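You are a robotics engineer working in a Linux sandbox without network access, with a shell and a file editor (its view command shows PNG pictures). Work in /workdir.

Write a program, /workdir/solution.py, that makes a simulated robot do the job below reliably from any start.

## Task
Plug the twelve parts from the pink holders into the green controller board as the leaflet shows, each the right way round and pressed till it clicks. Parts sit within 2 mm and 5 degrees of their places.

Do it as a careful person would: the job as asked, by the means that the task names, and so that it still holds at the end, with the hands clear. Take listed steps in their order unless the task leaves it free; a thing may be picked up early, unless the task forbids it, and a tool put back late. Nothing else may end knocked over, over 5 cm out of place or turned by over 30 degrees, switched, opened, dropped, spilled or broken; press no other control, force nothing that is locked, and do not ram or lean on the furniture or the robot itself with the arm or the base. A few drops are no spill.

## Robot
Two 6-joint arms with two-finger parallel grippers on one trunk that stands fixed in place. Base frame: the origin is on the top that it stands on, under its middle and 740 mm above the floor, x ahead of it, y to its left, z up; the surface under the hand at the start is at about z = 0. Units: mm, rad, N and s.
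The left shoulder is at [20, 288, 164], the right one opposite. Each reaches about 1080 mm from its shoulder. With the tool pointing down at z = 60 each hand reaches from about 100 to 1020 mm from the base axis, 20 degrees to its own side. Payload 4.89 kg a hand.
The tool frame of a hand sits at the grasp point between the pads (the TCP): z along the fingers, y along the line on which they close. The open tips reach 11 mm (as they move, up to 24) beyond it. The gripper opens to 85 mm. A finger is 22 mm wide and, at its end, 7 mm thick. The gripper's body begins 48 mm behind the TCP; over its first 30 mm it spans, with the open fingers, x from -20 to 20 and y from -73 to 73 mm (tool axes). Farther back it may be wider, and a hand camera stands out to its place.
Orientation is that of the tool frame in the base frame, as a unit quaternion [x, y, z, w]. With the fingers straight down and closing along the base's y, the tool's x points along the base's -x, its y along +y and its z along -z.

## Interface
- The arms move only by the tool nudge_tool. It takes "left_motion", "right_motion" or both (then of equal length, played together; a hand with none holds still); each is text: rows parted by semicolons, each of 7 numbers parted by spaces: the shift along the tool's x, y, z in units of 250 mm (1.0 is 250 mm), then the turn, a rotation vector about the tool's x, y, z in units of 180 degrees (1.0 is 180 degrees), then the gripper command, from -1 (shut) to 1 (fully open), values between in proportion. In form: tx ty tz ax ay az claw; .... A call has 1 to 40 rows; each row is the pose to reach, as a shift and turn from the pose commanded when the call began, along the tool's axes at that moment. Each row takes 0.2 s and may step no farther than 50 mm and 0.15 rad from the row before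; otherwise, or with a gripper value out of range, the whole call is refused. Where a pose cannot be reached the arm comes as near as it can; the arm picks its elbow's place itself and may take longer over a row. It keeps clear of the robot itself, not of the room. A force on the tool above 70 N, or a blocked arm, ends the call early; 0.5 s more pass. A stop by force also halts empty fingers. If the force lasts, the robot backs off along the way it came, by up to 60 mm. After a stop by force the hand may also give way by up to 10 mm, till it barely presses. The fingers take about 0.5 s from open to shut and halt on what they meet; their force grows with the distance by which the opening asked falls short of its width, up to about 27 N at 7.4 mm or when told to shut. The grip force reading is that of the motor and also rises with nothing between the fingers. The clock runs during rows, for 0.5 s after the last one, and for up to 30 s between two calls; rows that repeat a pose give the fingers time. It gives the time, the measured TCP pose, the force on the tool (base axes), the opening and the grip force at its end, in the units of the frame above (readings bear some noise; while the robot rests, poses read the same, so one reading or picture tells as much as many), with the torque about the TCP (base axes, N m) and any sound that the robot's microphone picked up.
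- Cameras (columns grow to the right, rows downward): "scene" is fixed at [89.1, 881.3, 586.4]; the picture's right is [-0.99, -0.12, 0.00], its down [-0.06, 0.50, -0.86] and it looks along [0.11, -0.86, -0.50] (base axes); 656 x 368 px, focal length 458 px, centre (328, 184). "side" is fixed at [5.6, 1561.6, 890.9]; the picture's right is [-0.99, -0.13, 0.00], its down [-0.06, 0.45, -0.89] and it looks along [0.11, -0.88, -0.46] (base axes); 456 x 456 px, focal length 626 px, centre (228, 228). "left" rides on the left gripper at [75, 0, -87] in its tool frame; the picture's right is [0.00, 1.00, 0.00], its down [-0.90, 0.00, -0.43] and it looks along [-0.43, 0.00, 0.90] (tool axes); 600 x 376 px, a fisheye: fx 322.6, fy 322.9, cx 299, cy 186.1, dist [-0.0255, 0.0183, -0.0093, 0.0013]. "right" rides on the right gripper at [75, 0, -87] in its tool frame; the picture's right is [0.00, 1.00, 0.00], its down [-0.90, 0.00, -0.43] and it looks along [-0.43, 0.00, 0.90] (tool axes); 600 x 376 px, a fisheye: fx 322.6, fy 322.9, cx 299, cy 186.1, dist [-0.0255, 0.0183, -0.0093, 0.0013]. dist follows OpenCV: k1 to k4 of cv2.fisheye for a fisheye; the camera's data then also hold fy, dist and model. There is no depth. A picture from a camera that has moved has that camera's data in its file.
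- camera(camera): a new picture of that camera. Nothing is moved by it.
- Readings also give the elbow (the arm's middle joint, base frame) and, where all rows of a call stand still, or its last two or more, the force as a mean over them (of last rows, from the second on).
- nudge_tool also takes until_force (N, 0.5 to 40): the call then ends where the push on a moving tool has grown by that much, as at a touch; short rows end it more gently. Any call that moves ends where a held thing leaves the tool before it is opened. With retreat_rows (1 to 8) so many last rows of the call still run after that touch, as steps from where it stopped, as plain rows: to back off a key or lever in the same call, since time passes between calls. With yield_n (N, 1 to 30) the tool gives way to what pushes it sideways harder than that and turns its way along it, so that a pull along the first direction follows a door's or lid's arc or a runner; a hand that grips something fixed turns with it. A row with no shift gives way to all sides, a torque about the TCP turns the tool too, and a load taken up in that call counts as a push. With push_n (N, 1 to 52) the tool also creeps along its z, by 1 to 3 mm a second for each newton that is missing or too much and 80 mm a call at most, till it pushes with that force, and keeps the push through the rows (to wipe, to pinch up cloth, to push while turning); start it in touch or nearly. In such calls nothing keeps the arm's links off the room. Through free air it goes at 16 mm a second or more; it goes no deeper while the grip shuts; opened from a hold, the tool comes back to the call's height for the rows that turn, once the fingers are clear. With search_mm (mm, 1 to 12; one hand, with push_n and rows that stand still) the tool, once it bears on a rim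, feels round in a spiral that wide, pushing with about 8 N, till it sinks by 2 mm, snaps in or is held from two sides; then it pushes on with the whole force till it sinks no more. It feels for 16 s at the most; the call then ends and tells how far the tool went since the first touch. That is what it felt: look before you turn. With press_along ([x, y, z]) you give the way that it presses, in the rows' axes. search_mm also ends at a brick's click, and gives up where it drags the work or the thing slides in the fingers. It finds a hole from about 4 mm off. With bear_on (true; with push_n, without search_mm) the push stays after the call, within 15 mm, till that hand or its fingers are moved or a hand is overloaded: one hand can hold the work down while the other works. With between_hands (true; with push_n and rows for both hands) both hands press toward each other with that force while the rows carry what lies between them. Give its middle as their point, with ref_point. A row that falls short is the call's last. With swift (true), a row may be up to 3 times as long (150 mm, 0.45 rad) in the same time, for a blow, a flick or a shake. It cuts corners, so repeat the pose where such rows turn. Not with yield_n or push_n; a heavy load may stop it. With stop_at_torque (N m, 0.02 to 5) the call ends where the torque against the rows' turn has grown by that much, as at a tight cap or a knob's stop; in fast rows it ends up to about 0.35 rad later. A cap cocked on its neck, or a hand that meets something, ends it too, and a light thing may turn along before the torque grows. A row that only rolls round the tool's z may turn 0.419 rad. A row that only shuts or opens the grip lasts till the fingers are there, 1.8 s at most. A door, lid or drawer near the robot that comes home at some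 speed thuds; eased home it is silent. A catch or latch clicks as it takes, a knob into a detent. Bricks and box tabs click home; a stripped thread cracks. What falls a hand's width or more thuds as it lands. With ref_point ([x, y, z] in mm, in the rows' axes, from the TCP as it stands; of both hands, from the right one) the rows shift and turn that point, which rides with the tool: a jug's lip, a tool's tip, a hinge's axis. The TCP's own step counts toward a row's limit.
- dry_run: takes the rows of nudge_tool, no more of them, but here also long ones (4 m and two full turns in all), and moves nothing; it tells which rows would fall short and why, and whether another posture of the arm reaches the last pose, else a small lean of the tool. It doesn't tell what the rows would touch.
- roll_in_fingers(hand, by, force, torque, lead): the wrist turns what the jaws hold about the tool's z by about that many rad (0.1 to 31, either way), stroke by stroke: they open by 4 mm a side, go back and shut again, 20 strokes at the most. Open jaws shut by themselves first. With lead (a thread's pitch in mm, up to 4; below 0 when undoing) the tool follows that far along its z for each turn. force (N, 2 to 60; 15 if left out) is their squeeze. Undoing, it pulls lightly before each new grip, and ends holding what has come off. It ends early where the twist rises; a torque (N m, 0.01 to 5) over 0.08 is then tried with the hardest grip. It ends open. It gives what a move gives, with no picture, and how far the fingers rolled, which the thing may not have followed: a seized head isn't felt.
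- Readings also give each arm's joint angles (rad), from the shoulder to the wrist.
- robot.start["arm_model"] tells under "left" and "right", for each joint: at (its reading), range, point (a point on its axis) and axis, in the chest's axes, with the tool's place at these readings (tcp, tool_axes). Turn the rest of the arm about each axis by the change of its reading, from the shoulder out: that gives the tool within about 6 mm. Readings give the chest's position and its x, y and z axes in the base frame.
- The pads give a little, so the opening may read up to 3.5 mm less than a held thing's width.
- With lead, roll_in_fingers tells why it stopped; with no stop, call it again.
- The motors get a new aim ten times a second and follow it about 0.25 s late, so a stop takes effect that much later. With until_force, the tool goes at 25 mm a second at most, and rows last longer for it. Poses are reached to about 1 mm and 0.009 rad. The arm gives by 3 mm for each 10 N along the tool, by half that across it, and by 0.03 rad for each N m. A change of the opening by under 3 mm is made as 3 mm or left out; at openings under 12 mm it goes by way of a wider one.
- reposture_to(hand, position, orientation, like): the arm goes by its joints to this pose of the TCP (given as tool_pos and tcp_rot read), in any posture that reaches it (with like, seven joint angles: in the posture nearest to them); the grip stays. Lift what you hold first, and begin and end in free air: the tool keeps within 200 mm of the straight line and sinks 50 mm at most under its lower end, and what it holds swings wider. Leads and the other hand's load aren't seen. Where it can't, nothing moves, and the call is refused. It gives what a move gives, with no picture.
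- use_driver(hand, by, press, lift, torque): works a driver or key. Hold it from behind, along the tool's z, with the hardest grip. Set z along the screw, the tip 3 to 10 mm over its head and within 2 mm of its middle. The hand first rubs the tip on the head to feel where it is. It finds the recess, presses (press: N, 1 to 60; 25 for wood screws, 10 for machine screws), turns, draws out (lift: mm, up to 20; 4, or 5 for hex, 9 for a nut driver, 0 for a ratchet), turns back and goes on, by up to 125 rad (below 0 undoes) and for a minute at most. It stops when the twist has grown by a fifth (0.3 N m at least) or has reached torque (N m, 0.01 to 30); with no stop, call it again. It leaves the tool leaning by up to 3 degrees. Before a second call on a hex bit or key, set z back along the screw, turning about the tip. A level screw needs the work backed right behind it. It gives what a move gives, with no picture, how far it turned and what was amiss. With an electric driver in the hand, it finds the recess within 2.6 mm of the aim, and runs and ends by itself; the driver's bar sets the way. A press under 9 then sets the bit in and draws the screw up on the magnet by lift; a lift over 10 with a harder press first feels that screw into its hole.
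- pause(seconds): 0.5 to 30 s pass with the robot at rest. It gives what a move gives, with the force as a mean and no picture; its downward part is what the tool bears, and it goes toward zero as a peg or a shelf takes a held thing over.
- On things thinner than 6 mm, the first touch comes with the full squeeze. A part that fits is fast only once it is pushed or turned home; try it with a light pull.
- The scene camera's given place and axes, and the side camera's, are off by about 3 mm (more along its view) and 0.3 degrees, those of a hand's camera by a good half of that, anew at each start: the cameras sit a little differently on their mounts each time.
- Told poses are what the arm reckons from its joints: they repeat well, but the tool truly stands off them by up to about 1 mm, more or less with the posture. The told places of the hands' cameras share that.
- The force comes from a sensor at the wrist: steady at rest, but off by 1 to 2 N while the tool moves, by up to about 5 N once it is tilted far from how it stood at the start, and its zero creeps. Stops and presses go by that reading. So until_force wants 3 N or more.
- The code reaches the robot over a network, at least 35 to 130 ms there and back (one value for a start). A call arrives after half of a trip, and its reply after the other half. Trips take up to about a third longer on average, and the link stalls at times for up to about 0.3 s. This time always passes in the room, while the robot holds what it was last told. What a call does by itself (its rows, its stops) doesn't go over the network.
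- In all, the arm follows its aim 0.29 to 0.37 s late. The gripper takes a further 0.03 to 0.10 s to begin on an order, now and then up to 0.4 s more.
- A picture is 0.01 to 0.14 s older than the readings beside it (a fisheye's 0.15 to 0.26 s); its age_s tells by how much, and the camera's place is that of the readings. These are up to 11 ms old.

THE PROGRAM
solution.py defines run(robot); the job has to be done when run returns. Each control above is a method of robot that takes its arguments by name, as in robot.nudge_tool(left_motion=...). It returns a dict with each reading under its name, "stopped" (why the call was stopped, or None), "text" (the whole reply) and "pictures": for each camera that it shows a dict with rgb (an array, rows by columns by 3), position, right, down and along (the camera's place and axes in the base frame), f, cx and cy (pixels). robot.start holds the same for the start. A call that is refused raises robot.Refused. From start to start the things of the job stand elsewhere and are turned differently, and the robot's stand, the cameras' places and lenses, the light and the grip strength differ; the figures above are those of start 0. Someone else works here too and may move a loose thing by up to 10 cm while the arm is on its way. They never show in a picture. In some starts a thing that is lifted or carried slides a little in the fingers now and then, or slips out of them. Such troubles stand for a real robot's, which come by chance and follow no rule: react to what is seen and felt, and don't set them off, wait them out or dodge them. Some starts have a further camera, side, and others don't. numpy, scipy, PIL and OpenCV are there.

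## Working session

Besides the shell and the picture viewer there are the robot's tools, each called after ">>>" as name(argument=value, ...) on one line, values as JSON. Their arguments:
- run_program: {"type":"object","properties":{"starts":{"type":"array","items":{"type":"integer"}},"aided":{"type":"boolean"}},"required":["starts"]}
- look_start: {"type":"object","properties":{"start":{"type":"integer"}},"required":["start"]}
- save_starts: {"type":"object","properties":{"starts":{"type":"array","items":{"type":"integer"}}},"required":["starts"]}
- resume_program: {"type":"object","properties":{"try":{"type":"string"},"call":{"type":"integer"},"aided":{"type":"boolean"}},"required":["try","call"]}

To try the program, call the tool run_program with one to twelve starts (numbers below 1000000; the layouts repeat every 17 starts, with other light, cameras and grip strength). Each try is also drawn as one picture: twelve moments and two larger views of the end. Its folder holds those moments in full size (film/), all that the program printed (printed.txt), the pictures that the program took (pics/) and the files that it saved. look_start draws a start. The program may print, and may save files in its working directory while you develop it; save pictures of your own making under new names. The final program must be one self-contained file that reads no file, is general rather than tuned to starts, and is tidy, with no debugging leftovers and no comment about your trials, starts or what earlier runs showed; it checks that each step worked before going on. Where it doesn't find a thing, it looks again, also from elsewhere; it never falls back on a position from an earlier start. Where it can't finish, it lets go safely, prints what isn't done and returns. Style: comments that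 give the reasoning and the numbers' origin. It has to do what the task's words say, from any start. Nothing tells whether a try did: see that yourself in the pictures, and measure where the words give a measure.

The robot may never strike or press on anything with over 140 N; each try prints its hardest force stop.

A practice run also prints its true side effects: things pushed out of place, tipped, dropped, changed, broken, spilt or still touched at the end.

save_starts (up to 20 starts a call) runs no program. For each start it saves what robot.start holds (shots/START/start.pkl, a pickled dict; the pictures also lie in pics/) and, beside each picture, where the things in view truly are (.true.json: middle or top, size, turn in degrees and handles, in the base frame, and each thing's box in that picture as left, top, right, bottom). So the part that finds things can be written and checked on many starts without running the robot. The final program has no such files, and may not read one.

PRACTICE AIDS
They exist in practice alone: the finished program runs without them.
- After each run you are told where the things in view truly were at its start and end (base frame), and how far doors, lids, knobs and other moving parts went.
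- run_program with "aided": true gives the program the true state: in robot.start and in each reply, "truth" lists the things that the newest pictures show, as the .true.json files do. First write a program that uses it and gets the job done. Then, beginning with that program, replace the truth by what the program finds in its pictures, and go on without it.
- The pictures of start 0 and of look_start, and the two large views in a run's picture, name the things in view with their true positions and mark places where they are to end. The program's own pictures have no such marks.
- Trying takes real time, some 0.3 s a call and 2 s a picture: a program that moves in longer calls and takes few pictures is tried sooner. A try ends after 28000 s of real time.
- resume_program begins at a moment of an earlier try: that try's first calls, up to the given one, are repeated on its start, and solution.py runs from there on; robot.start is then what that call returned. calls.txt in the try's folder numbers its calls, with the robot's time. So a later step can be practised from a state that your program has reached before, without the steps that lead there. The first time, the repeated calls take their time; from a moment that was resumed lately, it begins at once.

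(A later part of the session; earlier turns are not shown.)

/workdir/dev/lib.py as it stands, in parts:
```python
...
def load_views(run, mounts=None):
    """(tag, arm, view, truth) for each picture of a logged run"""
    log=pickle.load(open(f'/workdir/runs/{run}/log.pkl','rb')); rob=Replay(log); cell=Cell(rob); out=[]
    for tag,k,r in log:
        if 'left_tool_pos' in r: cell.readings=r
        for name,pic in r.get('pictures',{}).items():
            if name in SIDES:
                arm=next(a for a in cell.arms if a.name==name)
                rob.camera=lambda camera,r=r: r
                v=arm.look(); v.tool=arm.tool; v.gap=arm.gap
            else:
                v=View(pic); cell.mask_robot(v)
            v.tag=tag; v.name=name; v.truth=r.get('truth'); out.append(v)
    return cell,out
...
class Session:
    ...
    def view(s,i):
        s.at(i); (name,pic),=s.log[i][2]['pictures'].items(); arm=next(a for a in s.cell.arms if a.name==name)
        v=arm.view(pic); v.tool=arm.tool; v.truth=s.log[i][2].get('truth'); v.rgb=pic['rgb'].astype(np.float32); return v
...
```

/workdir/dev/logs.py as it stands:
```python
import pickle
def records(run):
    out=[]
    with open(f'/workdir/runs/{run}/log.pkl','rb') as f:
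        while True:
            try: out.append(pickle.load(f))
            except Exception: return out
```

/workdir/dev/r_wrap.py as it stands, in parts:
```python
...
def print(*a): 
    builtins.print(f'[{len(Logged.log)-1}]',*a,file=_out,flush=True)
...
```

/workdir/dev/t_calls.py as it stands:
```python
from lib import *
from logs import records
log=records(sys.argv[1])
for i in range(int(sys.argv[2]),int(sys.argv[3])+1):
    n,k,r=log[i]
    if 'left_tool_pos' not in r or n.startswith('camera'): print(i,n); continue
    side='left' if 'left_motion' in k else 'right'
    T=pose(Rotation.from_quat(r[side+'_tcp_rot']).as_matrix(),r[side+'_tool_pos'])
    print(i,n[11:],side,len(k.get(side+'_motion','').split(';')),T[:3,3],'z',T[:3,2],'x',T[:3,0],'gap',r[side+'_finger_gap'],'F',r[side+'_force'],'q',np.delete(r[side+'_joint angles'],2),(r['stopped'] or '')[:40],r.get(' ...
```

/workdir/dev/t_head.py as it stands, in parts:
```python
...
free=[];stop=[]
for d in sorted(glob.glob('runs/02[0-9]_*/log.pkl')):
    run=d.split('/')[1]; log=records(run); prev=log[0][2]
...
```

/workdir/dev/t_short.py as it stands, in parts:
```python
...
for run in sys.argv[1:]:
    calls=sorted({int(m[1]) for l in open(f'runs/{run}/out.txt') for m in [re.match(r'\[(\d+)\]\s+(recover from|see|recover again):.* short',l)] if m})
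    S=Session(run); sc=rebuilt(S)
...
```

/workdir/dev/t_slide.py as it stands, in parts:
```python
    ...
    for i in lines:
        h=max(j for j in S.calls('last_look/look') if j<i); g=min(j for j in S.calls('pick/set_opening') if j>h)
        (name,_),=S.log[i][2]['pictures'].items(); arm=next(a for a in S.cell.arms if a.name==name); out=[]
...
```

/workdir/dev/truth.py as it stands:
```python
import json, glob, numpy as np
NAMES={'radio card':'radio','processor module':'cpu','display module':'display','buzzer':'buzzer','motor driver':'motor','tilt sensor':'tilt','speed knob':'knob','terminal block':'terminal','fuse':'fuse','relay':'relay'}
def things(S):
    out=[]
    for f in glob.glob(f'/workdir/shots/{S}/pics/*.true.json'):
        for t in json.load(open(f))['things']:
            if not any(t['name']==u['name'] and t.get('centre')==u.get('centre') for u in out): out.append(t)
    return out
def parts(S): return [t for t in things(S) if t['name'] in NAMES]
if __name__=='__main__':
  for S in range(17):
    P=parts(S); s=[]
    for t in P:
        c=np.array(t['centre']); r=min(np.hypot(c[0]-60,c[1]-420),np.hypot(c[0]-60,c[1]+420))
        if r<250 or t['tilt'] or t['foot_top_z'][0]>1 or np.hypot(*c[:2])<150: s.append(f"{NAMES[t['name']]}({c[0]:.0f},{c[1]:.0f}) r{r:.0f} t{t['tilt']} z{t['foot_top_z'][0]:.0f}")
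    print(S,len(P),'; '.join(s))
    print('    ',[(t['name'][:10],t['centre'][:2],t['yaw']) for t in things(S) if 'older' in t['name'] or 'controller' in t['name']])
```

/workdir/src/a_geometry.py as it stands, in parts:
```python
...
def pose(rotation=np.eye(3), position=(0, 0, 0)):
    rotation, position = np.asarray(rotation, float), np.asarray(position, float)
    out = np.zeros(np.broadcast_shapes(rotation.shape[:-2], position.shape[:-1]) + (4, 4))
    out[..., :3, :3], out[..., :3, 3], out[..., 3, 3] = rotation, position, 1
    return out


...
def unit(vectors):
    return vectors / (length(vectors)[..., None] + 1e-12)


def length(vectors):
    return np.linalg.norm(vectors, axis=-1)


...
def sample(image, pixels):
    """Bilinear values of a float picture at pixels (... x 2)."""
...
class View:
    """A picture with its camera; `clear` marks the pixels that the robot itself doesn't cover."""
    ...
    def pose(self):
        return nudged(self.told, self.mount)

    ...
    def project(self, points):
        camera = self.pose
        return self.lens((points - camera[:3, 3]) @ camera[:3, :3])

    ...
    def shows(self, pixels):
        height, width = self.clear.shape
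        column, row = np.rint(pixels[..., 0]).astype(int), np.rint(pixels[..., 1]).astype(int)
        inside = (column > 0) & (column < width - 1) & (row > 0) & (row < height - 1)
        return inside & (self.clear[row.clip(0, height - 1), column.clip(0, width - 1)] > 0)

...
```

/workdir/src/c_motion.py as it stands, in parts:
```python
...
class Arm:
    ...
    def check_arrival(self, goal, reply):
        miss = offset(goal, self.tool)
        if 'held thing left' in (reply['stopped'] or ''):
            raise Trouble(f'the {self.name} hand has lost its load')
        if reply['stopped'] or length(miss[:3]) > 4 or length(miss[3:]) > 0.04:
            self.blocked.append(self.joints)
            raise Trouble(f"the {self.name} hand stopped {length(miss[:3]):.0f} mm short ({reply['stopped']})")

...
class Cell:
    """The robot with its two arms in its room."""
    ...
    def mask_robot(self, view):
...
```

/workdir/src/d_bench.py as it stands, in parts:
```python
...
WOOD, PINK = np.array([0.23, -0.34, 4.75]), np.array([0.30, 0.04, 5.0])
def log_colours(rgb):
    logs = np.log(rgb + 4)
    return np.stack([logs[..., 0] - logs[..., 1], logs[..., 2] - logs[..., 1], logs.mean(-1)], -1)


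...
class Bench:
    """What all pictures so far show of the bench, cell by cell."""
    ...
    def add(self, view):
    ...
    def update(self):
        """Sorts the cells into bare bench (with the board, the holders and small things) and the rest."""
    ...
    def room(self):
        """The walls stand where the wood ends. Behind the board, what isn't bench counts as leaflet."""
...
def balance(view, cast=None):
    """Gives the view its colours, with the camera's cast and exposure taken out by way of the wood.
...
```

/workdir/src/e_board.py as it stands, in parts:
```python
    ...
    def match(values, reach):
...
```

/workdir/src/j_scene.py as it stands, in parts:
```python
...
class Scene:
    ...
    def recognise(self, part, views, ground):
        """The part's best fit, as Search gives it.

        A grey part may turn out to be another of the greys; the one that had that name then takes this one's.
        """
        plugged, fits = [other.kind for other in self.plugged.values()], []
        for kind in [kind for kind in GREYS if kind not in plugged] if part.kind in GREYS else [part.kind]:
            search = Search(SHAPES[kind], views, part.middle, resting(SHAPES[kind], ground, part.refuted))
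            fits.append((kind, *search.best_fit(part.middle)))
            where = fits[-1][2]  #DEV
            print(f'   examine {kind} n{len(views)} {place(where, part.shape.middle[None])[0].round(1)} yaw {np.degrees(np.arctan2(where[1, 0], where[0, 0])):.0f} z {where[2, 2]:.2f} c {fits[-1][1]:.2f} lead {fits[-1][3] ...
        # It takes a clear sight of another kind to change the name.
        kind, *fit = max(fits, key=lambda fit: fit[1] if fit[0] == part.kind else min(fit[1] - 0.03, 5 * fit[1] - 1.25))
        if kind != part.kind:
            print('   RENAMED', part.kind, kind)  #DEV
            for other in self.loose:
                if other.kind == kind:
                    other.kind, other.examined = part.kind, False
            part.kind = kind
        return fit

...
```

>>> save_starts(starts=[320,321,322,323,324,325,326,327,328,329,330,331,332,333,334,335,336,337,338,339])

```text
shots/320: start.pkl, pics/000_scene.true.json, pics/000_right.true.json, pics/000_left.true.json, pics/000_side.true.json
shots/321: start.pkl, pics/000_scene.true.json, pics/000_right.true.json, pics/000_left.true.json, pics/000_side.true.json
shots/322: start.pkl, pics/000_scene.true.json, pics/000_right.true.json, pics/000_left.true.json, pics/000_side.true.json
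shots/323: start.pkl, pics/000_scene.true.json, pics/000_right.true.json, pics/000_left.true.json, pics/000_side.true.json
shots/324: start.pkl, pics/000_scene.true.json, pics/000_right.true.json, pics/000_left.true.json, pics/000_side.true.json
shots/325: start.pkl, pics/000_scene.true.json, pics/000_right.true.json, pics/000_left.true.json, pics/000_side.true.json
shots/326: start.pkl, pics/000_scene.true.json, pics/000_right.true.json, pics/000_left.true.json, pics/000_side.true.json
shots/327: start.pkl, pics/000_scene.true.json, pics/000_right.true.json, pics/000_left.true.json, pics/000_side.true.json
shots/328: start.pkl, pics/000_scene.true.json, pics/000_right.true.json, pics/000_left.true.json, pics/000_side.true.json
shots/329: start.pkl, pics/000_scene.true.json, pics/000_right.true.json, pics/000_left.true.json, pics/000_side.true.json
shots/330: start.pkl, pics/000_scene.true.json, pics/000_right.true.json, pics/000_left.true.json, pics/000_side.true.json
shots/331: start.pkl, pics/000_scene.true.json, pics/000_right.true.json, pics/000_left.true.json, pics/000_side.true.json
shots/332: start.pkl, pics/000_scene.true.json, pics/000_right.true.json, pics/000_left.true.json, pics/000_side.true.json
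shots/333: start.pkl, pics/000_scene.true.json, pics/000_right.true.json, pics/000_left.true.json, pics/000_side.true.json
shots/334: start.pkl, pics/000_scene.true.json, pics/000_right.true.json, pics/000_left.true.json, pics/000_side.true.json
shots/335: start.pkl, pics/000_scene.true.json, pics/000_right.true.json, pics/000_left.true.json, pics/000_side.true.json
shots/336: start.pkl, pics/000_scene.true.json, pics/000_right.true.json, pics/000_left.true.json, pics/000_side.true.json
shots/337: start.pkl, pics/000_scene.true.json, pics/000_right.true.json, pics/000_left.true.json, pics/000_side.true.json
shots/338: start.pkl, pics/000_scene.true.json, pics/000_right.true.json, pics/000_left.true.json, pics/000_side.true.json
shots/339: start.pkl, pics/000_scene.true.json, pics/000_right.true.json, pics/000_left.true.json, pics/000_side.true.json
```

>>> save_starts(starts=[340,341,342,343,344,345,346,347,348,349,350,351,352,353,354,355,356,357,358,359])

```text
shots/340: start.pkl, pics/000_scene.true.json, pics/000_right.true.json, pics/000_left.true.json, pics/000_side.true.json
shots/341: start.pkl, pics/000_scene.true.json, pics/000_right.true.json, pics/000_left.true.json, pics/000_side.true.json
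shots/342: start.pkl, pics/000_scene.true.json, pics/000_right.true.json, pics/000_left.true.json, pics/000_side.true.json
shots/343: start.pkl, pics/000_scene.true.json, pics/000_right.true.json, pics/000_left.true.json, pics/000_side.true.json
shots/344: start.pkl, pics/000_scene.true.json, pics/000_right.true.json, pics/000_left.true.json, pics/000_side.true.json
shots/345: start.pkl, pics/000_scene.true.json, pics/000_right.true.json, pics/000_left.true.json, pics/000_side.true.json
shots/346: start.pkl, pics/000_scene.true.json, pics/000_right.true.json, pics/000_left.true.json, pics/000_side.true.json
shots/347: start.pkl, pics/000_scene.true.json, pics/000_right.true.json, pics/000_left.true.json, pics/000_side.true.json
shots/348: start.pkl, pics/000_scene.true.json, pics/000_right.true.json, pics/000_left.true.json, pics/000_side.true.json
shots/349: start.pkl, pics/000_scene.true.json, pics/000_right.true.json, pics/000_left.true.json, pics/000_side.true.json
shots/350: start.pkl, pics/000_scene.true.json, pics/000_right.true.json, pics/000_left.true.json, pics/000_side.true.json
shots/351: start.pkl, pics/000_scene.true.json, pics/000_right.true.json, pics/000_left.true.json, pics/000_side.true.json
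shots/352: start.pkl, pics/000_scene.true.json, pics/000_right.true.json, pics/000_left.true.json, pics/000_side.true.json
shots/353: start.pkl, pics/000_scene.true.json, pics/000_right.true.json, pics/000_left.true.json, pics/000_side.true.json
shots/354: start.pkl, pics/000_scene.true.json, pics/000_right.true.json, pics/000_left.true.json, pics/000_side.true.json
shots/355: start.pkl, pics/000_scene.true.json, pics/000_right.true.json, pics/000_left.true.json, pics/000_side.true.json
shots/356: start.pkl, pics/000_scene.true.json, pics/000_right.true.json, pics/000_left.true.json, pics/000_side.true.json
shots/357: start.pkl, pics/000_scene.true.json, pics/000_right.true.json, pics/000_left.true.json, pics/000_side.true.json
shots/358: start.pkl, pics/000_scene.true.json, pics/000_right.true.json, pics/000_left.true.json, pics/000_side.true.json
shots/359: start.pkl, pics/000_scene.true.json, pics/000_right.true.json, pics/000_left.true.json, pics/000_side.true.json
```

>>> save_starts(starts=[360,361,362,363,364,365,366,367,368,369,370,371,372,373,374,375,376,377,378,114])

```text
shots/360: start.pkl, pics/000_scene.true.json, pics/000_right.true.json, pics/000_left.true.json, pics/000_side.true.json
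shots/361: start.pkl, pics/000_scene.true.json, pics/000_right.true.json, pics/000_left.true.json, pics/000_side.true.json
shots/362: start.pkl, pics/000_scene.true.json, pics/000_right.true.json, pics/000_left.true.json, pics/000_side.true.json
shots/363: start.pkl, pics/000_scene.true.json, pics/000_right.true.json, pics/000_left.true.json, pics/000_side.true.json
shots/364: start.pkl, pics/000_scene.true.json, pics/000_right.true.json, pics/000_left.true.json, pics/000_side.true.json
shots/365: start.pkl, pics/000_scene.true.json, pics/000_right.true.json, pics/000_left.true.json, pics/000_side.true.json
shots/366: start.pkl, pics/000_scene.true.json, pics/000_right.true.json, pics/000_left.true.json, pics/000_side.true.json
shots/367: start.pkl, pics/000_scene.true.json, pics/000_right.true.json, pics/000_left.true.json, pics/000_side.true.json
shots/368: start.pkl, pics/000_scene.true.json, pics/000_right.true.json, pics/000_left.true.json, pics/000_side.true.json
shots/369: start.pkl, pics/000_scene.true.json, pics/000_right.true.json, pics/000_left.true.json, pics/000_side.true.json
shots/370: start.pkl, pics/000_scene.true.json, pics/000_right.true.json, pics/000_left.true.json, pics/000_side.true.json
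shots/371: start.pkl, pics/000_scene.true.json, pics/000_right.true.json, pics/000_left.true.json, pics/000_side.true.json
shots/372: start.pkl, pics/000_scene.true.json, pics/000_right.true.json, pics/000_left.true.json, pics/000_side.true.json
shots/373: start.pkl, pics/000_scene.true.json, pics/000_right.true.json, pics/000_left.true.json, pics/000_side.true.json
shots/374: start.pkl, pics/000_scene.true.json, pics/000_right.true.json, pics/000_left.true.json, pics/000_side.true.json
shots/375: start.pkl, pics/000_scene.true.json, pics/000_right.true.json, pics/000_left.true.json, pics/000_side.true.json
shots/376: start.pkl, pics/000_scene.true.json, pics/000_right.true.json, pics/000_left.true.json, pics/000_side.true.json
shots/377: start.pkl, pics/000_scene.true.json, pics/000_right.true.json, pics/000_left.true.json, pics/000_side.true.json
shots/378: start.pkl, pics/000_scene.true.json, pics/000_right.true.json, pics/000_left.true.json, pics/000_side.true.json
shots/114: start.pkl, pics/000_scene.true.json, pics/000_right.true.json, pics/000_left.true.json, pics/000_side.true.json
```

```bash
cd /workdir; cat > dev/t_cast.py <<'E'
from lib import *
class Rob:
    class Refused(Exception): pass
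def first(s):
    rob=Rob(); rob.start=pickle.load(open(f'shots/{s}/start.pkl','rb')); cell=Cell(rob); P=rob.start['pictures']; b=Bench(); V=[]
    for arm in cell.arms:
        arm.frame=arm.view(P[arm.name]); b.add(arm.frame); V.append(arm.frame)
    f=View(P['scene']); cell.mask_robot(f); c=balance(f); b.add(f); V.append(f); b.update(); r=b.room()
    return cell,V,[a.cast for a in cell.arms]+[c],b,r
def sure(v):
    P=np.stack(np.meshgrid(np.arange(60,640,5.),np.arange(-540,500,5.),0),-1)[:,:,0].reshape(-1,3)
    px=v.project(P); ok=v.shows(px)&(unit(v.eye-P)[:,2]>.3)&((P-v.eye)@v.pose[:3,2]>0)
    c=sample(log_colours(v.smooth),px[ok]); w=c[:,:2]@unit(WOOD[:2]); c=c[(w>np.percentile(w,70))&(w<np.percentile(w,90))]
    return np.median(c,0)-WOOD
if __name__=='__main__':
    out=[]
    for s in sorted(map(int,os.listdir('shots')),key=lambda s:(s%17,s)):
        cell,V,C,b,r=first(s); alt=[sure(v) for v in V]; out.append((s,C,alt))
        d=[length((a-c)[:2]) for a,c in zip(alt,C)]
        print(s%17,s,r.back_wall,r.right_wall,*[c for c in C],'!!! '+str(alt) if max(d)>.08 else '')
    pickle.dump(out,open('/tmp/casts.pkl','wb'))
E
python dev/t_cast.py
```

```text
0 0 690.0 -592.0 [-0.03  0.08  0.01] [ 0.    0.04 -0.12] [-0.07  0.05 -0.24] 
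0 17 690.0 -588.0 [-0.04  0.03 -0.01] [-0.01 -0.02 -0.31] [-0.02 -0.   -0.31] 
0 34 690.0 -600.0 [-0.01  0.04 -0.08] [ 0.01 -0.01 -0.24] [ 0.03 -0.   -0.32] 
0 306 946.0 -600.0 [-0.08  0.19  0.23] [ 0.02 -0.04 -0.1 ] [ 0.06 -0.05 -0.21] 
0 323 694.0 -592.0 [-0.01 -0.03  0.07] [ 0.02 -0.07 -0.24] [ 0.06 -0.08 -0.29] 
0 340 694.0 -592.0 [0.01 0.01 0.03] [ 0.03 -0.06 -0.25] [ 0.01  0.04 -0.13] 
0 357 694.0 -596.0 [ 0.03 -0.07 -0.27] [ 0.06 -0.09 -0.39] [ 0.05 -0.09 -0.43] 
0 374 690.0 -588.0 [ 0.03 -0.02  0.01] [ 0.05 -0.06 -0.15] [ 0.07 -0.06 -0.1 ] 
1 1 742.0 -692.0 [ 0.02 -0.02 -0.01] [ 0.01 -0.05 -0.29] [ 0.   -0.02 -0.24] !!! [array([ 0.02, -0.03, -0.04]), array([-0.03,  0.07, -0.  ]), array([ 0.02, -0.05, -0.31])]
1 18 742.0 -692.0 [ 0.01  0.01 -0.28] [-0.    0.   -0.21] [ 0.01 -0.   -0.36] 
1 307 742.0 -692.0 [-0.04 -0.01  0.07] [ 0.02 -0.05 -0.16] [-0.04 -0.   -0.24] 
1 324 742.0 -688.0 [-0.04  0.03 -0.09] [-0.04  0.03 -0.5 ] [-0.01  0.05 -0.22] !!! [array([-0.04,  0.05, -0.02]), array([-0.1 ,  0.15, -0.42]), array([-0.01,  0.05, -0.22])]
1 341 742.0 -696.0 [-0.03  0.04 -0.04] [ 0.02 -0.05 -0.31] [ 0.04 -0.03 -0.18] 
1 358 742.0 -692.0 [ 0.05 -0.02 -0.12] [ 0.07 -0.06 -0.4 ] [ 0.1  -0.09 -0.43] 
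1 375 738.0 -688.0 [ 0.01 -0.02 -0.08] [ 0.03 -0.03 -0.28] [ 0.07 -0.06 -0.25] !!! [array([ 0.01, -0.03, -0.13]), array([-0.16,  0.27,  0.3 ]), array([ 0.07, -0.07, -0.27])]
2 2 742.0 -1100.0 [ 0.02 -0.    0.02] [ 0.02 -0.02  0.03] [ 0.05 -0.04 -0.08] 
2 19 746.0 -1096.0 [ 0.05 -0.06 -0.24] [ 0.01 -0.05 -0.38] [ 0.03 -0.07 -0.27] 
2 36 754.0 -1092.0 [ 0.11 -0.03 -0.07] [ 0.05 -0.01 -0.12] [ 0.05 -0.02 -0.09] 
2 308 738.0 -1092.0 [-0.05  0.01 -0.07] [ 0.01 -0.02 -0.06] [-0.02 -0.   -0.23] 
2 325 742.0 -1092.0 [ 0.01 -0.05 -0.37] [ 0.   -0.05 -0.3 ] [-0.03 -0.03 -0.16] 
2 342 738.0 -1092.0 [ 0.05 -0.07 -0.09] [ 0.08 -0.1  -0.22] [ 0.04 -0.06 -0.24] 
2 359 742.0 -1092.0 [ 0.03 -0.03 -0.15] [ 0.01 -0.01 -0.06] [ 0.05 -0.05 -0.31] 
2 376 746.0 -1096.0 [-0.   -0.05  0.01] [ 0.   -0.05 -0.16] [-0.04 -0.   -0.13] 
3 3 742.0 -700.0 [0.02 0.   0.09] [-0.01 -0.01 -0.19] [ 0.04 -0.02 -0.15] 
3 309 742.0 -692.0 [ 0.04 -0.04 -0.27] [ 0.01 -0.03 -0.28] [ 0.02 -0.05 -0.27] 
3 326 742.0 -692.0 [-0.02 -0.    0.  ] [ 0.02 -0.07 -0.09] [-0.01 -0.01 -0.13] 
3 343 742.0 -692.0 [-0.01  0.05 -0.21] [ 0.02  0.01 -0.31] [-0.    0.02 -0.29] 
3 360 742.0 -692.0 [ 0.03 -0.03 -0.15] [ 0.02 -0.06 -0.35] [ 0.03 -0.06 -0.35] 
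3 377 742.0 -688.0 [ 0.01 -0.02 -0.14] [ 0.04 -0.04 -0.37] [ 0.06 -0.06 -0.46] 
4 4 742.0 -688.0 [-0.03  0.09 -0.08] [ 0.03  0.05 -0.29] [ 0.02  0.04 -0.3 ] !!! [array([-0.02,  0.07, -0.14]), array([ 0.  ,  0.13, -0.11]), array([ 0.02,  0.03, -0.32])]
4 310 746.0 -700.0 [ 0.05 -0.06 -0.09] [ 0.03  0.01 -0.19] [ 0.04 -0.07 -0.38] 
4 327 742.0 -688.0 [ 0.01 -0.05 -0.09] [ 0.03 -0.06 -0.37] [ 0.02 -0.04 -0.04] !!! [array([ 0.02, -0.06, -0.15]), array([-0.17,  0.24,  0.6 ]), array([ 0.02, -0.04, -0.05])]
4 344 742.0 -696.0 [ 0.03 -0.06 -0.22] [ 0.04 -0.07 -0.46] [ 0.02 -0.04 -0.32] !!! [array([ 0.04, -0.08, -0.29]), array([-0.14,  0.16,  0.03]), array([ 0.02, -0.05, -0.33])]
4 361 742.0 -692.0 [ 0.03 -0.04 -0.09] [-0.04  0.04 -0.03] [ 0.02 -0.02 -0.15] 
4 378 742.0 -692.0 [-0.03  0.01 -0.19] [-0.03  0.03 -0.3 ] [-0.07  0.05 -0.19] 
5 5 742.0 -596.0 [ 0.    0.04 -0.17] [-0.03  0.01 -0.44] [ 0.02 -0.03 -0.38] 
5 311 738.0 -588.0 [ 0.01  0.03 -0.14] [ 0.04 -0.03 -0.39] [ 0.04 -0.04 -0.27] 
5 328 742.0 -592.0 [ 0.03 -0.02 -0.14] [ 0.01 -0.05 -0.24] [ 0.01 -0.06 -0.29] 
5 345 742.0 -596.0 [ 0.02 -0.01 -0.23] [ 0.03 -0.03 -0.29] [ 0.04 -0.04 -0.36] 
5 362 738.0 -592.0 [ 0.02 -0.   -0.06] [ 0.14 -0.1  -0.21] [ 0.02 -0.03 -0.21] 
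6 6 742.0 -796.0 [-0.06 -0.01 -0.03] [-0.02  0.    0.01] [-0.04  0.01 -0.05] 
6 312 746.0 -796.0 [ 0.01 -0.01 -0.08] [ 0.03 -0.04 -0.18] [-0.   -0.03 -0.25] 
6 329 746.0 -804.0 [-0.   -0.04 -0.12] [ 0.04 -0.08 -0.32] [ 0.01 -0.06 -0.27] 
6 346 742.0 -792.0 [ 0.03 -0.01 -0.12] [-0.06  0.02 -0.25] [ 0.01  0.03 -0.28] 
6 363 742.0 -792.0 [-0.01  0.03  0.05] [ 0.02 -0.02 -0.25] [-0.01  0.01 -0.34] 
7 7 738.0 -692.0 [ 0.   -0.01 -0.38] [-0.   -0.01 -0.2 ] [ 0.03 -0.03 -0.41] 
7 313 742.0 -684.0 [ 0.1  -0.1  -0.47] [ 0.07 -0.09 -0.04] [ 0.   -0.02 -0.05] 
7 330 742.0 -696.0 [-0.01 -0.01 -0.51] [ 0.11 -0.1  -0.33] [ 0.04 -0.05 -0.68] 
7 347 738.0 -688.0 [-0.16  0.12  0.14] [ 0.03 -0.02 -0.02] [-0.03  0.   -0.1 ] 
7 364 738.0 -684.0 [ 0.04 -0.04  0.  ] [ 0.04 -0.07 -0.21] [-0.02 -0.06 -0.26] 
8 8 690.0 -640.0 [-0.01 -0.03 -0.23] [ 0.01 -0.06 -0.35] [ 0.02 -0.07 -0.44] 
8 314 694.0 -644.0 [ 0.03  0.   -0.07] [ 0.04 -0.05 -0.37] [ 0.07 -0.04 -0.32] 
8 331 690.0 -644.0 [0.   0.01 0.05] [ 0.01 -0.02 -0.23] [ 0.02 -0.06 -0.23] 
8 348 690.0 -644.0 [ 0.03 -0.02 -0.25] [ 0.   -0.06 -0.46] [ 0.01 -0.06 -0.39] 
8 365 694.0 -644.0 [ 0.03 -0.02 -0.19] [ 0.02 -0.03 -0.37] [-0.02 -0.01 -0.26] 
9 9 690.0 -636.0 [0.01 0.01 0.22] [ 0.05 -0.1  -0.07] [ 0.01 -0.05 -0.2 ] 
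9 315 694.0 -656.0 [-0.03 -0.01 -0.16] [-0.03 -0.02 -0.3 ] [-0.04  0.05 -0.12] 
9 332 694.0 -644.0 [ 0.01  0.02 -0.23] [-0.01  0.04 -0.2 ] [-0.02  0.   -0.34] 
9 349 694.0 -640.0 [-0.06  0.09  0.11] [-0.04  0.05 -0.09] [ 0.01  0.02 -0.2 ] 
9 366 690.0 -640.0 [-0.    0.04 -0.04] [ 0.04  0.   -0.31] [-0.    0.03  0.02] 
10 10 738.0 -592.0 [-0.06  0.08  0.2 ] [-0.02  0.01  0.04] [-0.03  0.01 -0.14] 
10 316 742.0 -592.0 [ 0.01  0.   -0.25] [ 0.04 -0.06 -0.23] [-0.   -0.04 -0.25] !!! [array([-0.05,  0.09, -0.02]), array([ 0.04, -0.06, -0.22]), array([ 0.  , -0.05, -0.27])]
10 333 746.0 -592.0 [-0.02  0.04 -0.09] [ 0.04 -0.02 -0.04] [ 0.02  0.   -0.35] !!! [array([-0.12,  0.14,  0.16]), array([ 0.05, -0.03, -0.05]), array([ 0.02,  0.  , -0.32])]
10 350 742.0 -592.0 [ 0.07 -0.06 -0.25] [ 0.05 -0.07 -0.05] [ 0.03 -0.06 -0.26] 
10 367 742.0 -600.0 [-0.01  0.03 -0.04] [ 0.09 -0.07 -0.32] [ 0.03 -0.06 -0.45] 
11 11 694.0 -560.0 [0.   0.01 0.16] [ 0.04 -0.03 -0.02] [ 0.04 -0.04  0.03] 
11 300 690.0 -548.0 [-0.02  0.03 -0.1 ] [ 0.01 -0.   -0.37] [ 0.01 -0.02 -0.31] 
11 317 690.0 -544.0 [-0.   -0.06  0.03] [-0.   -0.07 -0.19] [ 0.07 -0.12 -0.34] 
11 334 690.0 -540.0 [ 0.04 -0.01 -0.21] [ 0.05 -0.05 -0.44] [ 0.04 -0.04 -0.26] 
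11 351 694.0 -544.0 [ 0.   -0.03  0.12] [ 0.03 -0.06  0.11] [ 0.01 -0.02 -0.23] 
11 368 690.0 -540.0 [ 0.01 -0.   -0.13] [ 0.04 -0.05 -0.25] [ 0.02 -0.07 -0.42] 
12 12 742.0 -600.0 [ 0.02  0.   -0.3 ] [ 0.02 -0.07 -0.31] [ 0.04 -0.09 -0.34] 
12 114 946.0 -916.0 [ 0.03 -0.05 -0.06] [-0.02  0.11  0.23] [ 0.02 -0.05 -0.2 ] !!! [array([ 0.03, -0.06, -0.01]), array([ 0.15, -0.16, -0.1 ]), array([ 0.03, -0.07, -0.2 ])]
12 301 742.0 -596.0 [-0.02  0.04 -0.06] [-0.   -0.02  0.07] [-0.01  0.02 -0.02] 
12 318 742.0 -592.0 [-0.09  0.02 -0.17] [ 0.01 -0.07 -0.33] [-0.   -0.05 -0.37] 
12 335 746.0 -592.0 [ 0.01  0.01 -0.26] [ 0.01 -0.02 -0.2 ] [ 0.02 -0.03 -0.24] 
12 352 742.0 -592.0 [ 0.03 -0.04 -0.07] [ 0.   -0.06 -0.29] [ 0.02 -0.07 -0.39] 
12 369 742.0 -596.0 [ 0.01 -0.06  0.06] [ 0.02 -0.08  0.03] [ 0.01 -0.11 -0.2 ] 
13 13 690.0 -644.0 [-0.01  0.04 -0.  ] [-0.01 -0.02 -0.45] [-0.01  0.01 -0.2 ] 
13 302 946.0 -644.0 [-0.12  0.18  0.06] [ 0.06 -0.09 -0.22] [ 0.02 -0.09 -0.19] 
13 319 694.0 -648.0 [ 0.09 -0.04 -0.05] [ 0.03 -0.03 -0.21] [ 0.02 -0.03 -0.26] 
13 336 690.0 -644.0 [-0.04  0.05 -0.06] [ 0.03 -0.02 -0.22] [ 0.03 -0.03 -0.22] 
13 353 946.0 -644.0 [-0.09  0.16 -0.16] [ 0.06 -0.06 -0.07] [ 0.03 -0.02 -0.07] 
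13 370 694.0 -640.0 [ 0.06  0.02 -0.02] [ 0.04 -0.06 -0.34] [ 0.   -0.06 -0.46] 
14 14 742.0 -692.0 [-0.06  0.04  0.19] [ 0.05 -0.05  0.06] [ 0.01 -0.07 -0.09] 
14 303 746.0 -700.0 [ 0.02 -0.08  0.04] [ 0.   -0.1  -0.28] [ 0.02 -0.08 -0.36] 
14 320 742.0 -692.0 [-0.02 -0.   -0.08] [ 0.05 -0.02 -0.01] [ 0.01 -0.02 -0.09] 
14 337 742.0 -696.0 [-0.03  0.03  0.23] [ 0.04 -0.03 -0.3 ] [ 0.08 -0.05 -0.18] 
14 354 738.0 -688.0 [ 0.02  0.02 -0.14] [ 0.03 -0.04 -0.3 ] [ 0.01  0.   -0.07] 
14 371 746.0 -708.0 [-0.04  0.03  0.17] [-0.02  0.   -0.22] [ 0.02 -0.03 -0.03] 
15 15 742.0 -592.0 [-0.03 -0.01 -0.11] [ 0.01 -0.06 -0.42] [ 0.   -0.06 -0.49] 
15 304 742.0 -592.0 [-0.05  0.    0.2 ] [ 0.   -0.06  0.06] [ 0.02 -0.06 -0.07] 
15 321 742.0 -596.0 [-0.03 -0.04 -0.11] [-0.02 -0.07 -0.22] [ 0.02 -0.06 -0.24] 
15 338 746.0 -600.0 [ 0.02  0.   -0.58] [ 0.07 -0.02 -0.31] [ 0.02 -0.02 -0.35] 
15 355 742.0 -588.0 [-0.   -0.05 -0.19] [ 0.04 -0.13 -0.53] [ 0.01 -0.09 -0.28] 
15 372 742.0 -592.0 [ 0.03  0.01 -0.06] [ 0.04 -0.04 -0.15] [ 0.03 -0.04 -0.29] 
16 16 742.0 -640.0 [-0.04  0.05  0.23] [-0.   -0.01 -0.18] [-0.02  0.03 -0.06] 
16 305 738.0 -640.0 [-0.02  0.02 -0.12] [-0.01 -0.01 -0.25] [ 0.01 -0.03 -0.27] 
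16 322 742.0 -644.0 [-0.04  0.1  -0.14] [ 0.01  0.02 -0.29] [ 0.01  0.02 -0.45] 
16 339 738.0 -644.0 [-0.03 -0.02  0.04] [ 0.02 -0.07 -0.07] [ 0.   -0.05 -0.11] 
16 356 742.0 -640.0 [ 0.04  0.01 -0.13] [ 0.03 -0.02 -0.26] [ 0.06 -0.04 -0.44] 
16 373 742.0 -640.0 [ 0.02 -0.   -0.03] [ 0.09 -0.08 -0.25] [ 0.01 -0.03 -0.19] 
```

```bash
cd /workdir; python dev/t_calls.py 026_start116 168 198 | cut -c1-230; cat > dev/t_slips.py <<'E'
from lib import *
for d in sorted(glob.glob('runs/02[0-9]_*/log.pkl')):
    run=d.split('/')[1]; log=records(run); lines=open(f'runs/{run}/out.txt').read().split('\n')
    for i,(n,k,r) in enumerate(log):
        if 'held thing left' in (r.get('stopped') or ''):
            side='left' if 'left_motion' in k else 'right'; p=np.array(r[side+'_tool_pos'])
            g=max(j for j in range(i) if 'pick/set_opening' in log[j][0]); p0=np.array(log[g][2][side+'_tool_pos'])
            num=lambda l:int(m[1]) if (m:=re.match(r'\[(\d+)\]',l)) else -1
            kind=[l for l in lines if 0<num(l)<i and 'examine' in l][-1].split()[2]
            mv=[l for l in lines if 0<num(l)<i and ' move ' in l][-1]
            after=[l for l in lines if num(l)>i and f'examine {kind}' in l and float(l.split(' c ')[1].split()[0])>.25]
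            q=np.array(re.search(r'\[([^\]]*)\] yaw',after[0])[1].split(),float) if after else p*np.nan
            print(run,i,kind,n[-28:],'plugs' if 'True' in mv else 'set','from',p0.round(),'at',p.round(),'t %.1f'%(r['time_s']-log[g][2]['time_s']),'goal',mv[mv.rindex('['):],'lands',q.round(),'rolled %.0f'%length((q-p)[:2]),r.get('heard') or '')
E
python dev/t_slips.py
```

```text
168 work/pick/reach/slide left 2 [ 208.  -275.3   57.6] z [-0.69 -0.52 -0.5 ] x [-0.4  -0.3   0.86] gap 34.4 F [1.2, -0.9, 0.4] q [0.86 0.72 1.7  2.29 0.53 1.42]  
169 work_on/work/pick/slide left 3 [ 208.7 -274.3   27.7] z [-0.7  -0.52 -0.5 ] x [-0.4  -0.29  0.87] gap 34.4 F [1.0, -0.5, 0.7] q [0.85 0.77 1.7  2.34 0.53 1.42]  
170 work_on/work/pick/set_opening left 3 [ 208.  -274.7   28. ] z [-0.7  -0.52 -0.5 ] x [-0.4  -0.3   0.87] gap 23.7 F [1.4, -0.9, 1.3] q [0.86 0.77 1.7  2.34 0.53 1.42]  
171 pick/lift/reach/slide left 6 [ 208.3 -274.1   73. ] z [-0.7  -0.52 -0.5 ] x [-0.4  -0.29  0.87] gap 23.7 F [0.9, -0.5, -0.2] q [0.85 0.69 1.7  2.25 0.53 1.42]  
172 carry/come_over/go/go_joints left 22 [419.  -62.  171.3] z [-0.46 -0.21 -0.86] x [ 0.19 -0.97  0.13] gap 23.7 F [0.1, 0.1, 0.1] q [0.53 0.4  1.55 1.62 1.15 2.19]  
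173 carry/come_over/go/go_joints left 21 [507.9 207.1  72.9] z [-0.44  0.25 -0.87] x [ 0.75 -0.43 -0.5 ] gap 23.7 F [0.1, 1.1, 1.3] q [0.24 0.46 1.7  1.64 1.71 2.9 ]  
174 work/set_down/carry/slide left 3 [509.  207.2  47.3] z [-0.44  0.25 -0.87] x [ 0.75 -0.43 -0.5 ] gap 23.7 F [0.5, 1.5, 1.2] q [0.24 0.49 1.72 1.7  1.71 2.9 ]  
175 camera:fill_socket/work_on/work/set_down/carry/look
176 work_on/work/set_down/slide left 3 [511.8 207.4  30.9] z [-0.53  0.31 -0.79] x [ 0.69 -0.39 -0.61] gap 23.7 F [0.1, 1.5, 1.3] q [0.25 0.59 1.61 1.57 1.74 2.93]  
177 work_on/work/set_down/slide left 11 [512.3 206.5  25.7] z [-0.53  0.31 -0.79] x [ 0.69 -0.39 -0.61] gap 23.7 F [-0.3, 1.8, 2.2] q [0.25 0.6  1.62 1.58 1.74 2.93] stopped in row 7 (left hand): the force  
178 work/set_down/let_go/set_opening left 3 [512.3 206.6  25.7] z [-0.53  0.31 -0.79] x [ 0.69 -0.39 -0.61] gap 34.4 F [0.3, 1.6, 1.1] q [0.25 0.6  1.62 1.58 1.74 2.93]  
179 set_down/let_go/reach/slide left 6 [512.  206.6  70.4] z [-0.53  0.31 -0.79] x [ 0.69 -0.39 -0.61] gap 34.4 F [0.2, 1.5, 0.6] q [0.25 0.55 1.58 1.49 1.74 2.93]  
180 examine/see/set_opening left 3 [512.  206.7  70.9] z [-0.53  0.3  -0.79] x [ 0.68 -0.39 -0.61] gap 85.1 F [0.5, 1.8, 0.8] q [0.25 0.55 1.58 1.48 1.74 2.92]  
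181 examine/see/go/go_joints left 15 [495.3 280.8  55.8] z [ 0.    0.01 -1.  ] x [-0.   -1.   -0.01] gap 85.1 F [0.4, -0.2, 0.5] q [0.02 0.16 2.22 2.39 1.58 1.58]  
182 camera:work_on/part_for/examine/see/look
183 examine/see/go/go_joints left 21 [555.5 250.8  46.8] z [ 0.22 -0.13 -0.97] x [-0.83  0.48 -0.26] gap 85.1 F [1.0, -0.4, -0.1] q [ 0.01  0.27  2.24  2.74  1.44 -0.51]  
184 camera:work_on/part_for/examine/see/look
185 examine/see/go/go_joints left 10 [442.  170.   62.3] z [ 0.25 -0.43 -0.87] x [-0.43  0.75 -0.5 ] gap 85.1 F [1.2, -1.2, -0.3] q [ 0.04  0.1   2.54  2.94  1.13 -0.95]  
186 camera:work_on/part_for/examine/see/look
187 work_on/work/pick/set_opening right 3 [ 212.3 -285.1  615.7] z [ 0. -0. -1.] x [-1. -0.  0.] gap 44.8 F [0.0, -0.4, 0.2] q [ 0.01 -0.45  1.1   0.65  1.57  0.01]  
188 pick/come_over/make_way/go_joints left 19 [211.  285.8 617. ] z [ 0. -0. -1.] x [-1. -0. -0.] gap 85.1 F [0.8, -0.1, -0.3] q [-0.   -0.45  1.1   0.65  1.57 -0.01]  
189 pick/come_over/go/go_joints right 12 [553.  -59.5 400. ] z [ 0.25 -0.36 -0.9 ] x [-0.91  0.24 -0.35] gap 44.8 F [-0.2, -1.8, 1.5] q [0.59 0.28 1.18 1.47 2.03 0.89]  
190 pick/come_over/go/go_joints right 12 [474.7 224.6  72.1] z [ 0.65 -0.35 -0.68] x [-0.56  0.38 -0.73] gap 44.8 F [1.0, -3.5, 0.9] q [1.06 0.87 1.24 2.13 2.4  1.61]  
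191 camera:fill_socket/work_on/work/pick/last_look/look
192 work/pick/reach/slide right 2 [475.3 223.1  57.1] z [ 0.65 -0.35 -0.68] x [-0.56  0.38 -0.73] gap 34.0 F [0.0, -3.3, 0.9] q [1.05 0.89 1.25 2.17 2.4  1.61]  
193 work_on/work/pick/slide right 3 [476.5 224.6  26.6] z [ 0.64 -0.35 -0.68] x [-0.56  0.39 -0.73] gap 34.0 F [0.6, -3.3, 0.7] q [1.05 0.94 1.24 2.2  2.4  1.62]  
194 work_on/work/pick/set_opening right 3 [476.5 224.7  26.7] z [ 0.64 -0.35 -0.68] x [-0.56  0.39 -0.73] gap 23.7 F [0.6, -3.4, 1.0] q [1.05 0.94 1.24 2.2  2.4  1.62]  
195 pick/lift/reach/slide right 6 [476.5 224.8  71.7] z [ 0.64 -0.36 -0.68] x [-0.56  0.39 -0.73] gap 23.7 F [0.5, -3.8, 0.6] q [1.05 0.88 1.23 2.12 2.4  1.62]  
196 carry/come_over/go/go_joints right 18 [505.4 217.2 405.8] z [ 0.82  0.09 -0.56] x [-0.57  0.15 -0.81] gap 23.7 F [1.1, -4.2, -1.0] q [0.99 0.47 1.28 2.5  2.26 0.81]  
197 carry/come_over/go/go_joints right 17 [656.1 -13.5 392.6] z [ 0.83 -0.18 -0.53] x [-0.56 -0.37 -0.74] gap 0.0 F [1.0, -4.2, -0.3] q [0.62 0.34 1.53 2.69 2.26 0.03] stopped in row 11 (right hand): the held thud
198 work/recover/let_go/set_opening right 3 [656.2 -13.8 392.8] z [ 0.83 -0.18 -0.53] x [-0.56 -0.37 -0.74] gap 34.0 F [1.2, -4.1, -0.3] q [0.62 0.34 1.53 2.69 2.26 0.03]  
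020_start33 135 buzzer carry/come_over/go/go_joints plugs from [151.  84.  31.] at [295. -66. 101.] t 4.3 goal [ 364. -127.   14.] lands [118. -19.  12.] rolled 183 
020_start4 169 buzzer carry/come_over/go/go_joints set from [  69. -138.   30.] at [472.  98.  98.] t 7.5 goal [495. 125.  12.] lands [431.  93.   8.] rolled 41 
020_start4 1669 buzzer carry/come_over/go/go_joints set from [ 470. -520.   32.] at [ 469. -519.   78.] t 3.1 goal [ 482. -508.    0.] lands [ 455. -517.   10.] rolled 14 
021_start10 267 tilt l:work/plug/_carry/go_joints plugs from [163.  18.  32.] at [262.  38.  87.] t 11.9 goal [314.  38.  14.] lands [210.  39.  11.] rolled 52 
021_start10 582 terminal carry/come_over/go/go_joints plugs from [ 537. -214.   33.] at [ 396. -115.   91.] t 5.5 goal [264. -78.  14.] lands [ 504. -182.    8.] rolled 128 
021_start11 237 buzzer rk/set_down/_carry/go_joints set from [ 537. -337.   28.] at [548. 377. 232.] t 15.6 goal [398. 390.  12.] lands [494. 249.  10.] rolled 139 thud
021_start11 310 buzzer carry/come_over/go/go_joints plugs from [495. 407.  35.] at [497. 300. 224.] t 6.2 goal [313. -25.  14.] lands [497. 312.  10.] rolled 12 thud
021_start11 333 buzzer carry/come_over/go/go_joints plugs from [497. 312.  34.] at [490. 262. 150.] t 4.3 goal [313. -25.  14.] lands [493. 280.  10.] rolled 19 thud
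021_start11 699 fuse e_tool:pick/lift/reach/slide plugs from [212.  89.  50.] at [213.  89.  88.] t 1.4 goal [213.  91.  13.] lands [214.  90.  29.] rolled 2 
021_start12 321 motor carry/come_over/go/go_joints plugs from [ 428. -215.   32.] at [ 349. -118.   92.] t 3.9 goal [313. -76.  14.] lands [ 381. -154.   14.] rolled 48 
021_start12 489 relay carry/come_over/go/go_joints plugs from [ 98. 108.  37.] at [165.  48.  98.] t 5.8 goal [263. -18.  14.] lands [155.  56.  14.] rolled 12 
021_start12 534 terminal carry/come_over/go/go_joints plugs from [427. 110.  33.] at [399. 112.  81.] t 3.5 goal [263.  98.  14.] lands [ 146. -263.   11.] rolled 452 
021_start12 651 terminal carry/come_over/go/go_joints plugs from [ 98. 108.  34.] at [154. 111.  83.] t 4.1 goal [263.  98.  14.] lands [138. 112.  11.] rolled 16 
021_start8 358 buzzer carry/come_over/go/go_joints plugs from [402. 222.  34.] at [ 311. -125.   98.] t 6.7 goal [ 312. -126.   14.] lands [ 357. -366.   11.] rolled 245 
021_start8 473 motor carry/come_over/go/go_joints plugs from [ 47. 115.  32.] at [262.  48.  92.] t 14.3 goal [262.  48.  14.] lands [ 242. -230.   22.] rolled 279 
022_start13 94 display carry/come_over/go/go_joints plugs from [ 248. -348.   44.] at [ 264. -314.   91.] t 3.4 goal [314. -70.  14.] lands [ 136. -238.   10.] rolled 149 
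022_start13 185 buzzer carry/come_over/go/go_joints plugs from [ 270. -439.   33.] at [ 319. -374.   77.] t 5.4 goal [ 314. -128.   14.] lands [ 324. -467.   10.] rolled 93 
022_start13 273 tilt carry/come_over/go/go_joints plugs from [130. 103.  33.] at [171.  64.  89.] t 5.3 goal [264. -12.  14.] lands [139.  87.   8.] rolled 40 
022_start13 364 motor carry/come_over/go/go_joints plugs from [ 364. -241.   32.] at [ 299. -170.   90.] t 10.5 goal [ 264. -128.   14.] lands [ 341. -195.   12.] rolled 49 
022_start13 411 motor carry/come_over/go/go_joints set from [ 479. -302.   27.] at [ 468. -314.   93.] t 7.1 goal [ 490. -308.    0.] lands [ 592. -216.   11.] rolled 158 
022_start13 688 terminal carry/come_over/go/go_joints plugs from [ 72. 129.  33.] at [164.  68.  93.] t 3.3 goal [214.  46.  14.] lands [ 379. -317.   11.] rolled 441 
023_start12 72 radio e_tool:pick/lift/reach/slide plugs from [ 500. -298.   33.] at [ 500. -298.   77.] t 1.7 goal [363.  98.  13.] lands [ 500. -298.   10.] rolled 0 
023_start13 53 radio ol:work/set_down/carry/slide set from [387. 292.  29.] at [ 475. -351.   50.] t 17.0 goal [ 486. -348.    0.] lands [ 402. -369.   10.] rolled 75 
023_start13 217 radio carry/come_over/go/go_joints set from [ 485. -351.   26.] at [ 486. -348.   72.] t 5.7 goal [ 486. -348.   19.] lands [ 487. -350.   10.] rolled 1 
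023_start13 240 radio ol:work/set_down/carry/slide set from [ 486. -350.   28.] at [ 486. -348.   47.] t 8.7 goal [ 486. -348.   19.] lands [ 483. -352.   10.] rolled 4 
023_start2 129 cpu carry/come_over/go/go_joints set from [ 105. -196.   25.] at [ 219. -228.   72.] t 3.6 goal [ 454. -224.    0.] lands [ 156. -211.    9.] rolled 66 
023_start4 261 knob carry/come_over/go/go_joints set from [  81. -127.   29.] at [302.  62. 172.] t 5.8 goal [498. 192.   0.] lands [333.  60.   9.] rolled 31 thud
023_start4 374 motor carry/come_over/go/go_joints plugs from [499. 192.  32.] at [476.  65.  84.] t 3.5 goal [ 313. -177.   13.] lands [490. 113.  12.] rolled 50 
023_start4 506 relay e_tool:pick/lift/reach/slide plugs from [496. 190.  37.] at [497. 191.  82.] t 1.8 goal [ 263. -119.   13.] lands [497. 190.  14.] rolled 1 
023_start4 532 relay carry/come_over/go/go_joints plugs from [496. 190.  36.] at [457.  88.  86.] t 3.3 goal [ 263. -119.   13.] lands [507. 103.   8.] rolled 52 
023_start9 329 motor e_tool:pick/lift/reach/slide set from [146.  28.  34.] at [145.  26.  52.] t 1.0 goal [ 406. -368.    0.] lands [ 358. -251.   12.] rolled 350 
024_start102 72 cpu carry/come_over/go/go_joints plugs from [334. 375.  32.] at [313.  38.  91.] t 6.5 goal [313.  39.  13.] lands [314.  46.  28.] rolled 8 
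024_start102 279 motor e_tool:pick/lift/reach/slide plugs from [ 446. -328.   32.] at [ 446. -329.   77.] t 1.7 goal [264. -77.  13.] lands [ 447. -328.   12.] rolled 1 
024_start102 303 motor carry/come_over/go/go_joints plugs from [ 446. -329.   32.] at [ 409. -232.   81.] t 4.3 goal [264. -77.  13.] lands [ 446. -244.   11.] rolled 38 
024_start104 172 buzzer carry/come_over/go/go_joints set from [  99. -795.   30.] at [ 244. -877.   73.] t 7.1 goal [ 298. -924.    0.] lands [ 275. -838.   11.] rolled 50 
024_start104 237 buzzer carry/come_over/go/go_joints plugs from [ 299. -924.   35.] at [ 340. -843.   94.] t 3.9 goal [ 364. -577.   14.] lands [ 317. -886.   12.] rolled 49 
024_start104 449 fuse e_tool:work/plug/carry/slide plugs from [ 486. -315.   37.] at [ 264. -448.   70.] t 6.3 goal [ 264. -461.   13.] lands [ 253. -487.   20.] rolled 40 
024_start105 74 cpu carry/come_over/go/go_joints plugs from [400. 178.  32.] at [405. 111.  84.] t 4.9 goal [362. -61.  13.] lands [406. 125.   9.] rolled 14 
024_start105 202 motor carry/come_over/go/go_joints plugs from [159. -89.  32.] at [215. -66.  82.] t 4.1 goal [312.  -3.  13.] lands [  97. -144.   12.] rolled 141 
024_start105 318 terminal carry/come_over/go/go_joints plugs from [160. 103.  33.] at [261.  -3.  92.] t 15.7 goal [262.  -3.  13.] lands [ 272. -236.    8.] rolled 234 
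024_start105 358 terminal carry/come_over/go/go_joints set from [196.  -4.  28.] at [ 519. -362.   72.] t 19.3 goal [ 530. -344.    0.] lands [ 503. -389.    8.] rolled 32 
024_start105 437 terminal carry/come_over/go/go_joints plugs from [ 530. -345.   34.] at [ 409. -232.   96.] t 4.2 goal [ 262. -177.   13.] lands [ 456. -267.   11.] rolled 58 
024_start106 200 motor ool:recover/lift/reach/slide set from [ 243. -458.   30.] at [498. 185.  54.] t 16.5 goal [502. 192.   0.] lands [495. 200.  12.] rolled 16 
025_start109 75 cpu carry/come_over/go/go_joints plugs from [ 188. -102.   32.] at [256. -94.  83.] t 7.5 goal [363. -61.  13.] lands [199. -52.  15.] rolled 71 
025_start111 56 radio carry/come_over/go/go_joints set from [299. 111.  40.] at [332. 140.  88.] t 3.8 goal [ 486. -384.    0.] lands [343. 106.  10.] rolled 36 
025_start111 129 cpu carry/come_over/go/go_joints plugs from [463. 266.  33.] at [462. 261. 148.] t 3.4 goal [313. -10.  14.] lands [468. 263.   9.] rolled 7 
025_start111 217 tilt carry/come_over/go/go_joints plugs from [210. 102.  33.] at [247.  31.  91.] t 8.1 goal [263. -10.  14.] lands [218.  18.  25.] rolled 31 
025_start113 333 terminal carry/come_over/go/go_joints set from [434. 362.  26.] at [405. 248. 122.] t 4.1 goal [ 438. -360.    0.] lands [369. 333.   8.] rolled 93 
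026_start115 236 knob carry/come_over/go/go_joints set from [ 461. -375.   29.] at [ 457. -392.  111.] t 4.3 goal [ 398. -448.    0.] lands [ 522. -429.    8.] rolled 74 thud
026_start116 51 radio carry/come_over/go/go_joints plugs from [214. -68.  33.] at [222. -66.  78.] t 3.4 goal [363.  -4.  13.] lands [196. -76.  12.] rolled 29 
026_start116 77 radio carry/come_over/go/go_joints set from [182. -74.  28.] at [446. 193.  77.] t 9.2 goal [494. 216.   0.] lands [417. 121.  10.] rolled 77 
026_start116 197 buzzer carry/come_over/go/go_joints set from [476. 225.  27.] at [656. -14. 393.] t 9.6 goal [ 474. -536.    0.] lands [nan nan nan] rolled nan thud
026_start116 617 terminal carry/come_over/go/go_joints plugs from [163.  46.  33.] at [170.  42.  79.] t 3.8 goal [263.  -4.  13.] lands [435. -18.  11.] rolled 271 
026_start118 137 buzzer carry/come_over/go/go_joints plugs from [152.  91.  34.] at [280. -48. 106.] t 4.2 goal [ 363. -128.   14.] lands [244. -10.  20.] rolled 52 
026_start118 206 knob carry/come_over/go/go_joints set from [ 422. -121.   30.] at [ 445. -194.  107.] t 3.9 goal [ 438. -384.   11.] lands [ 264. -131.   10.] rolled 192 
```

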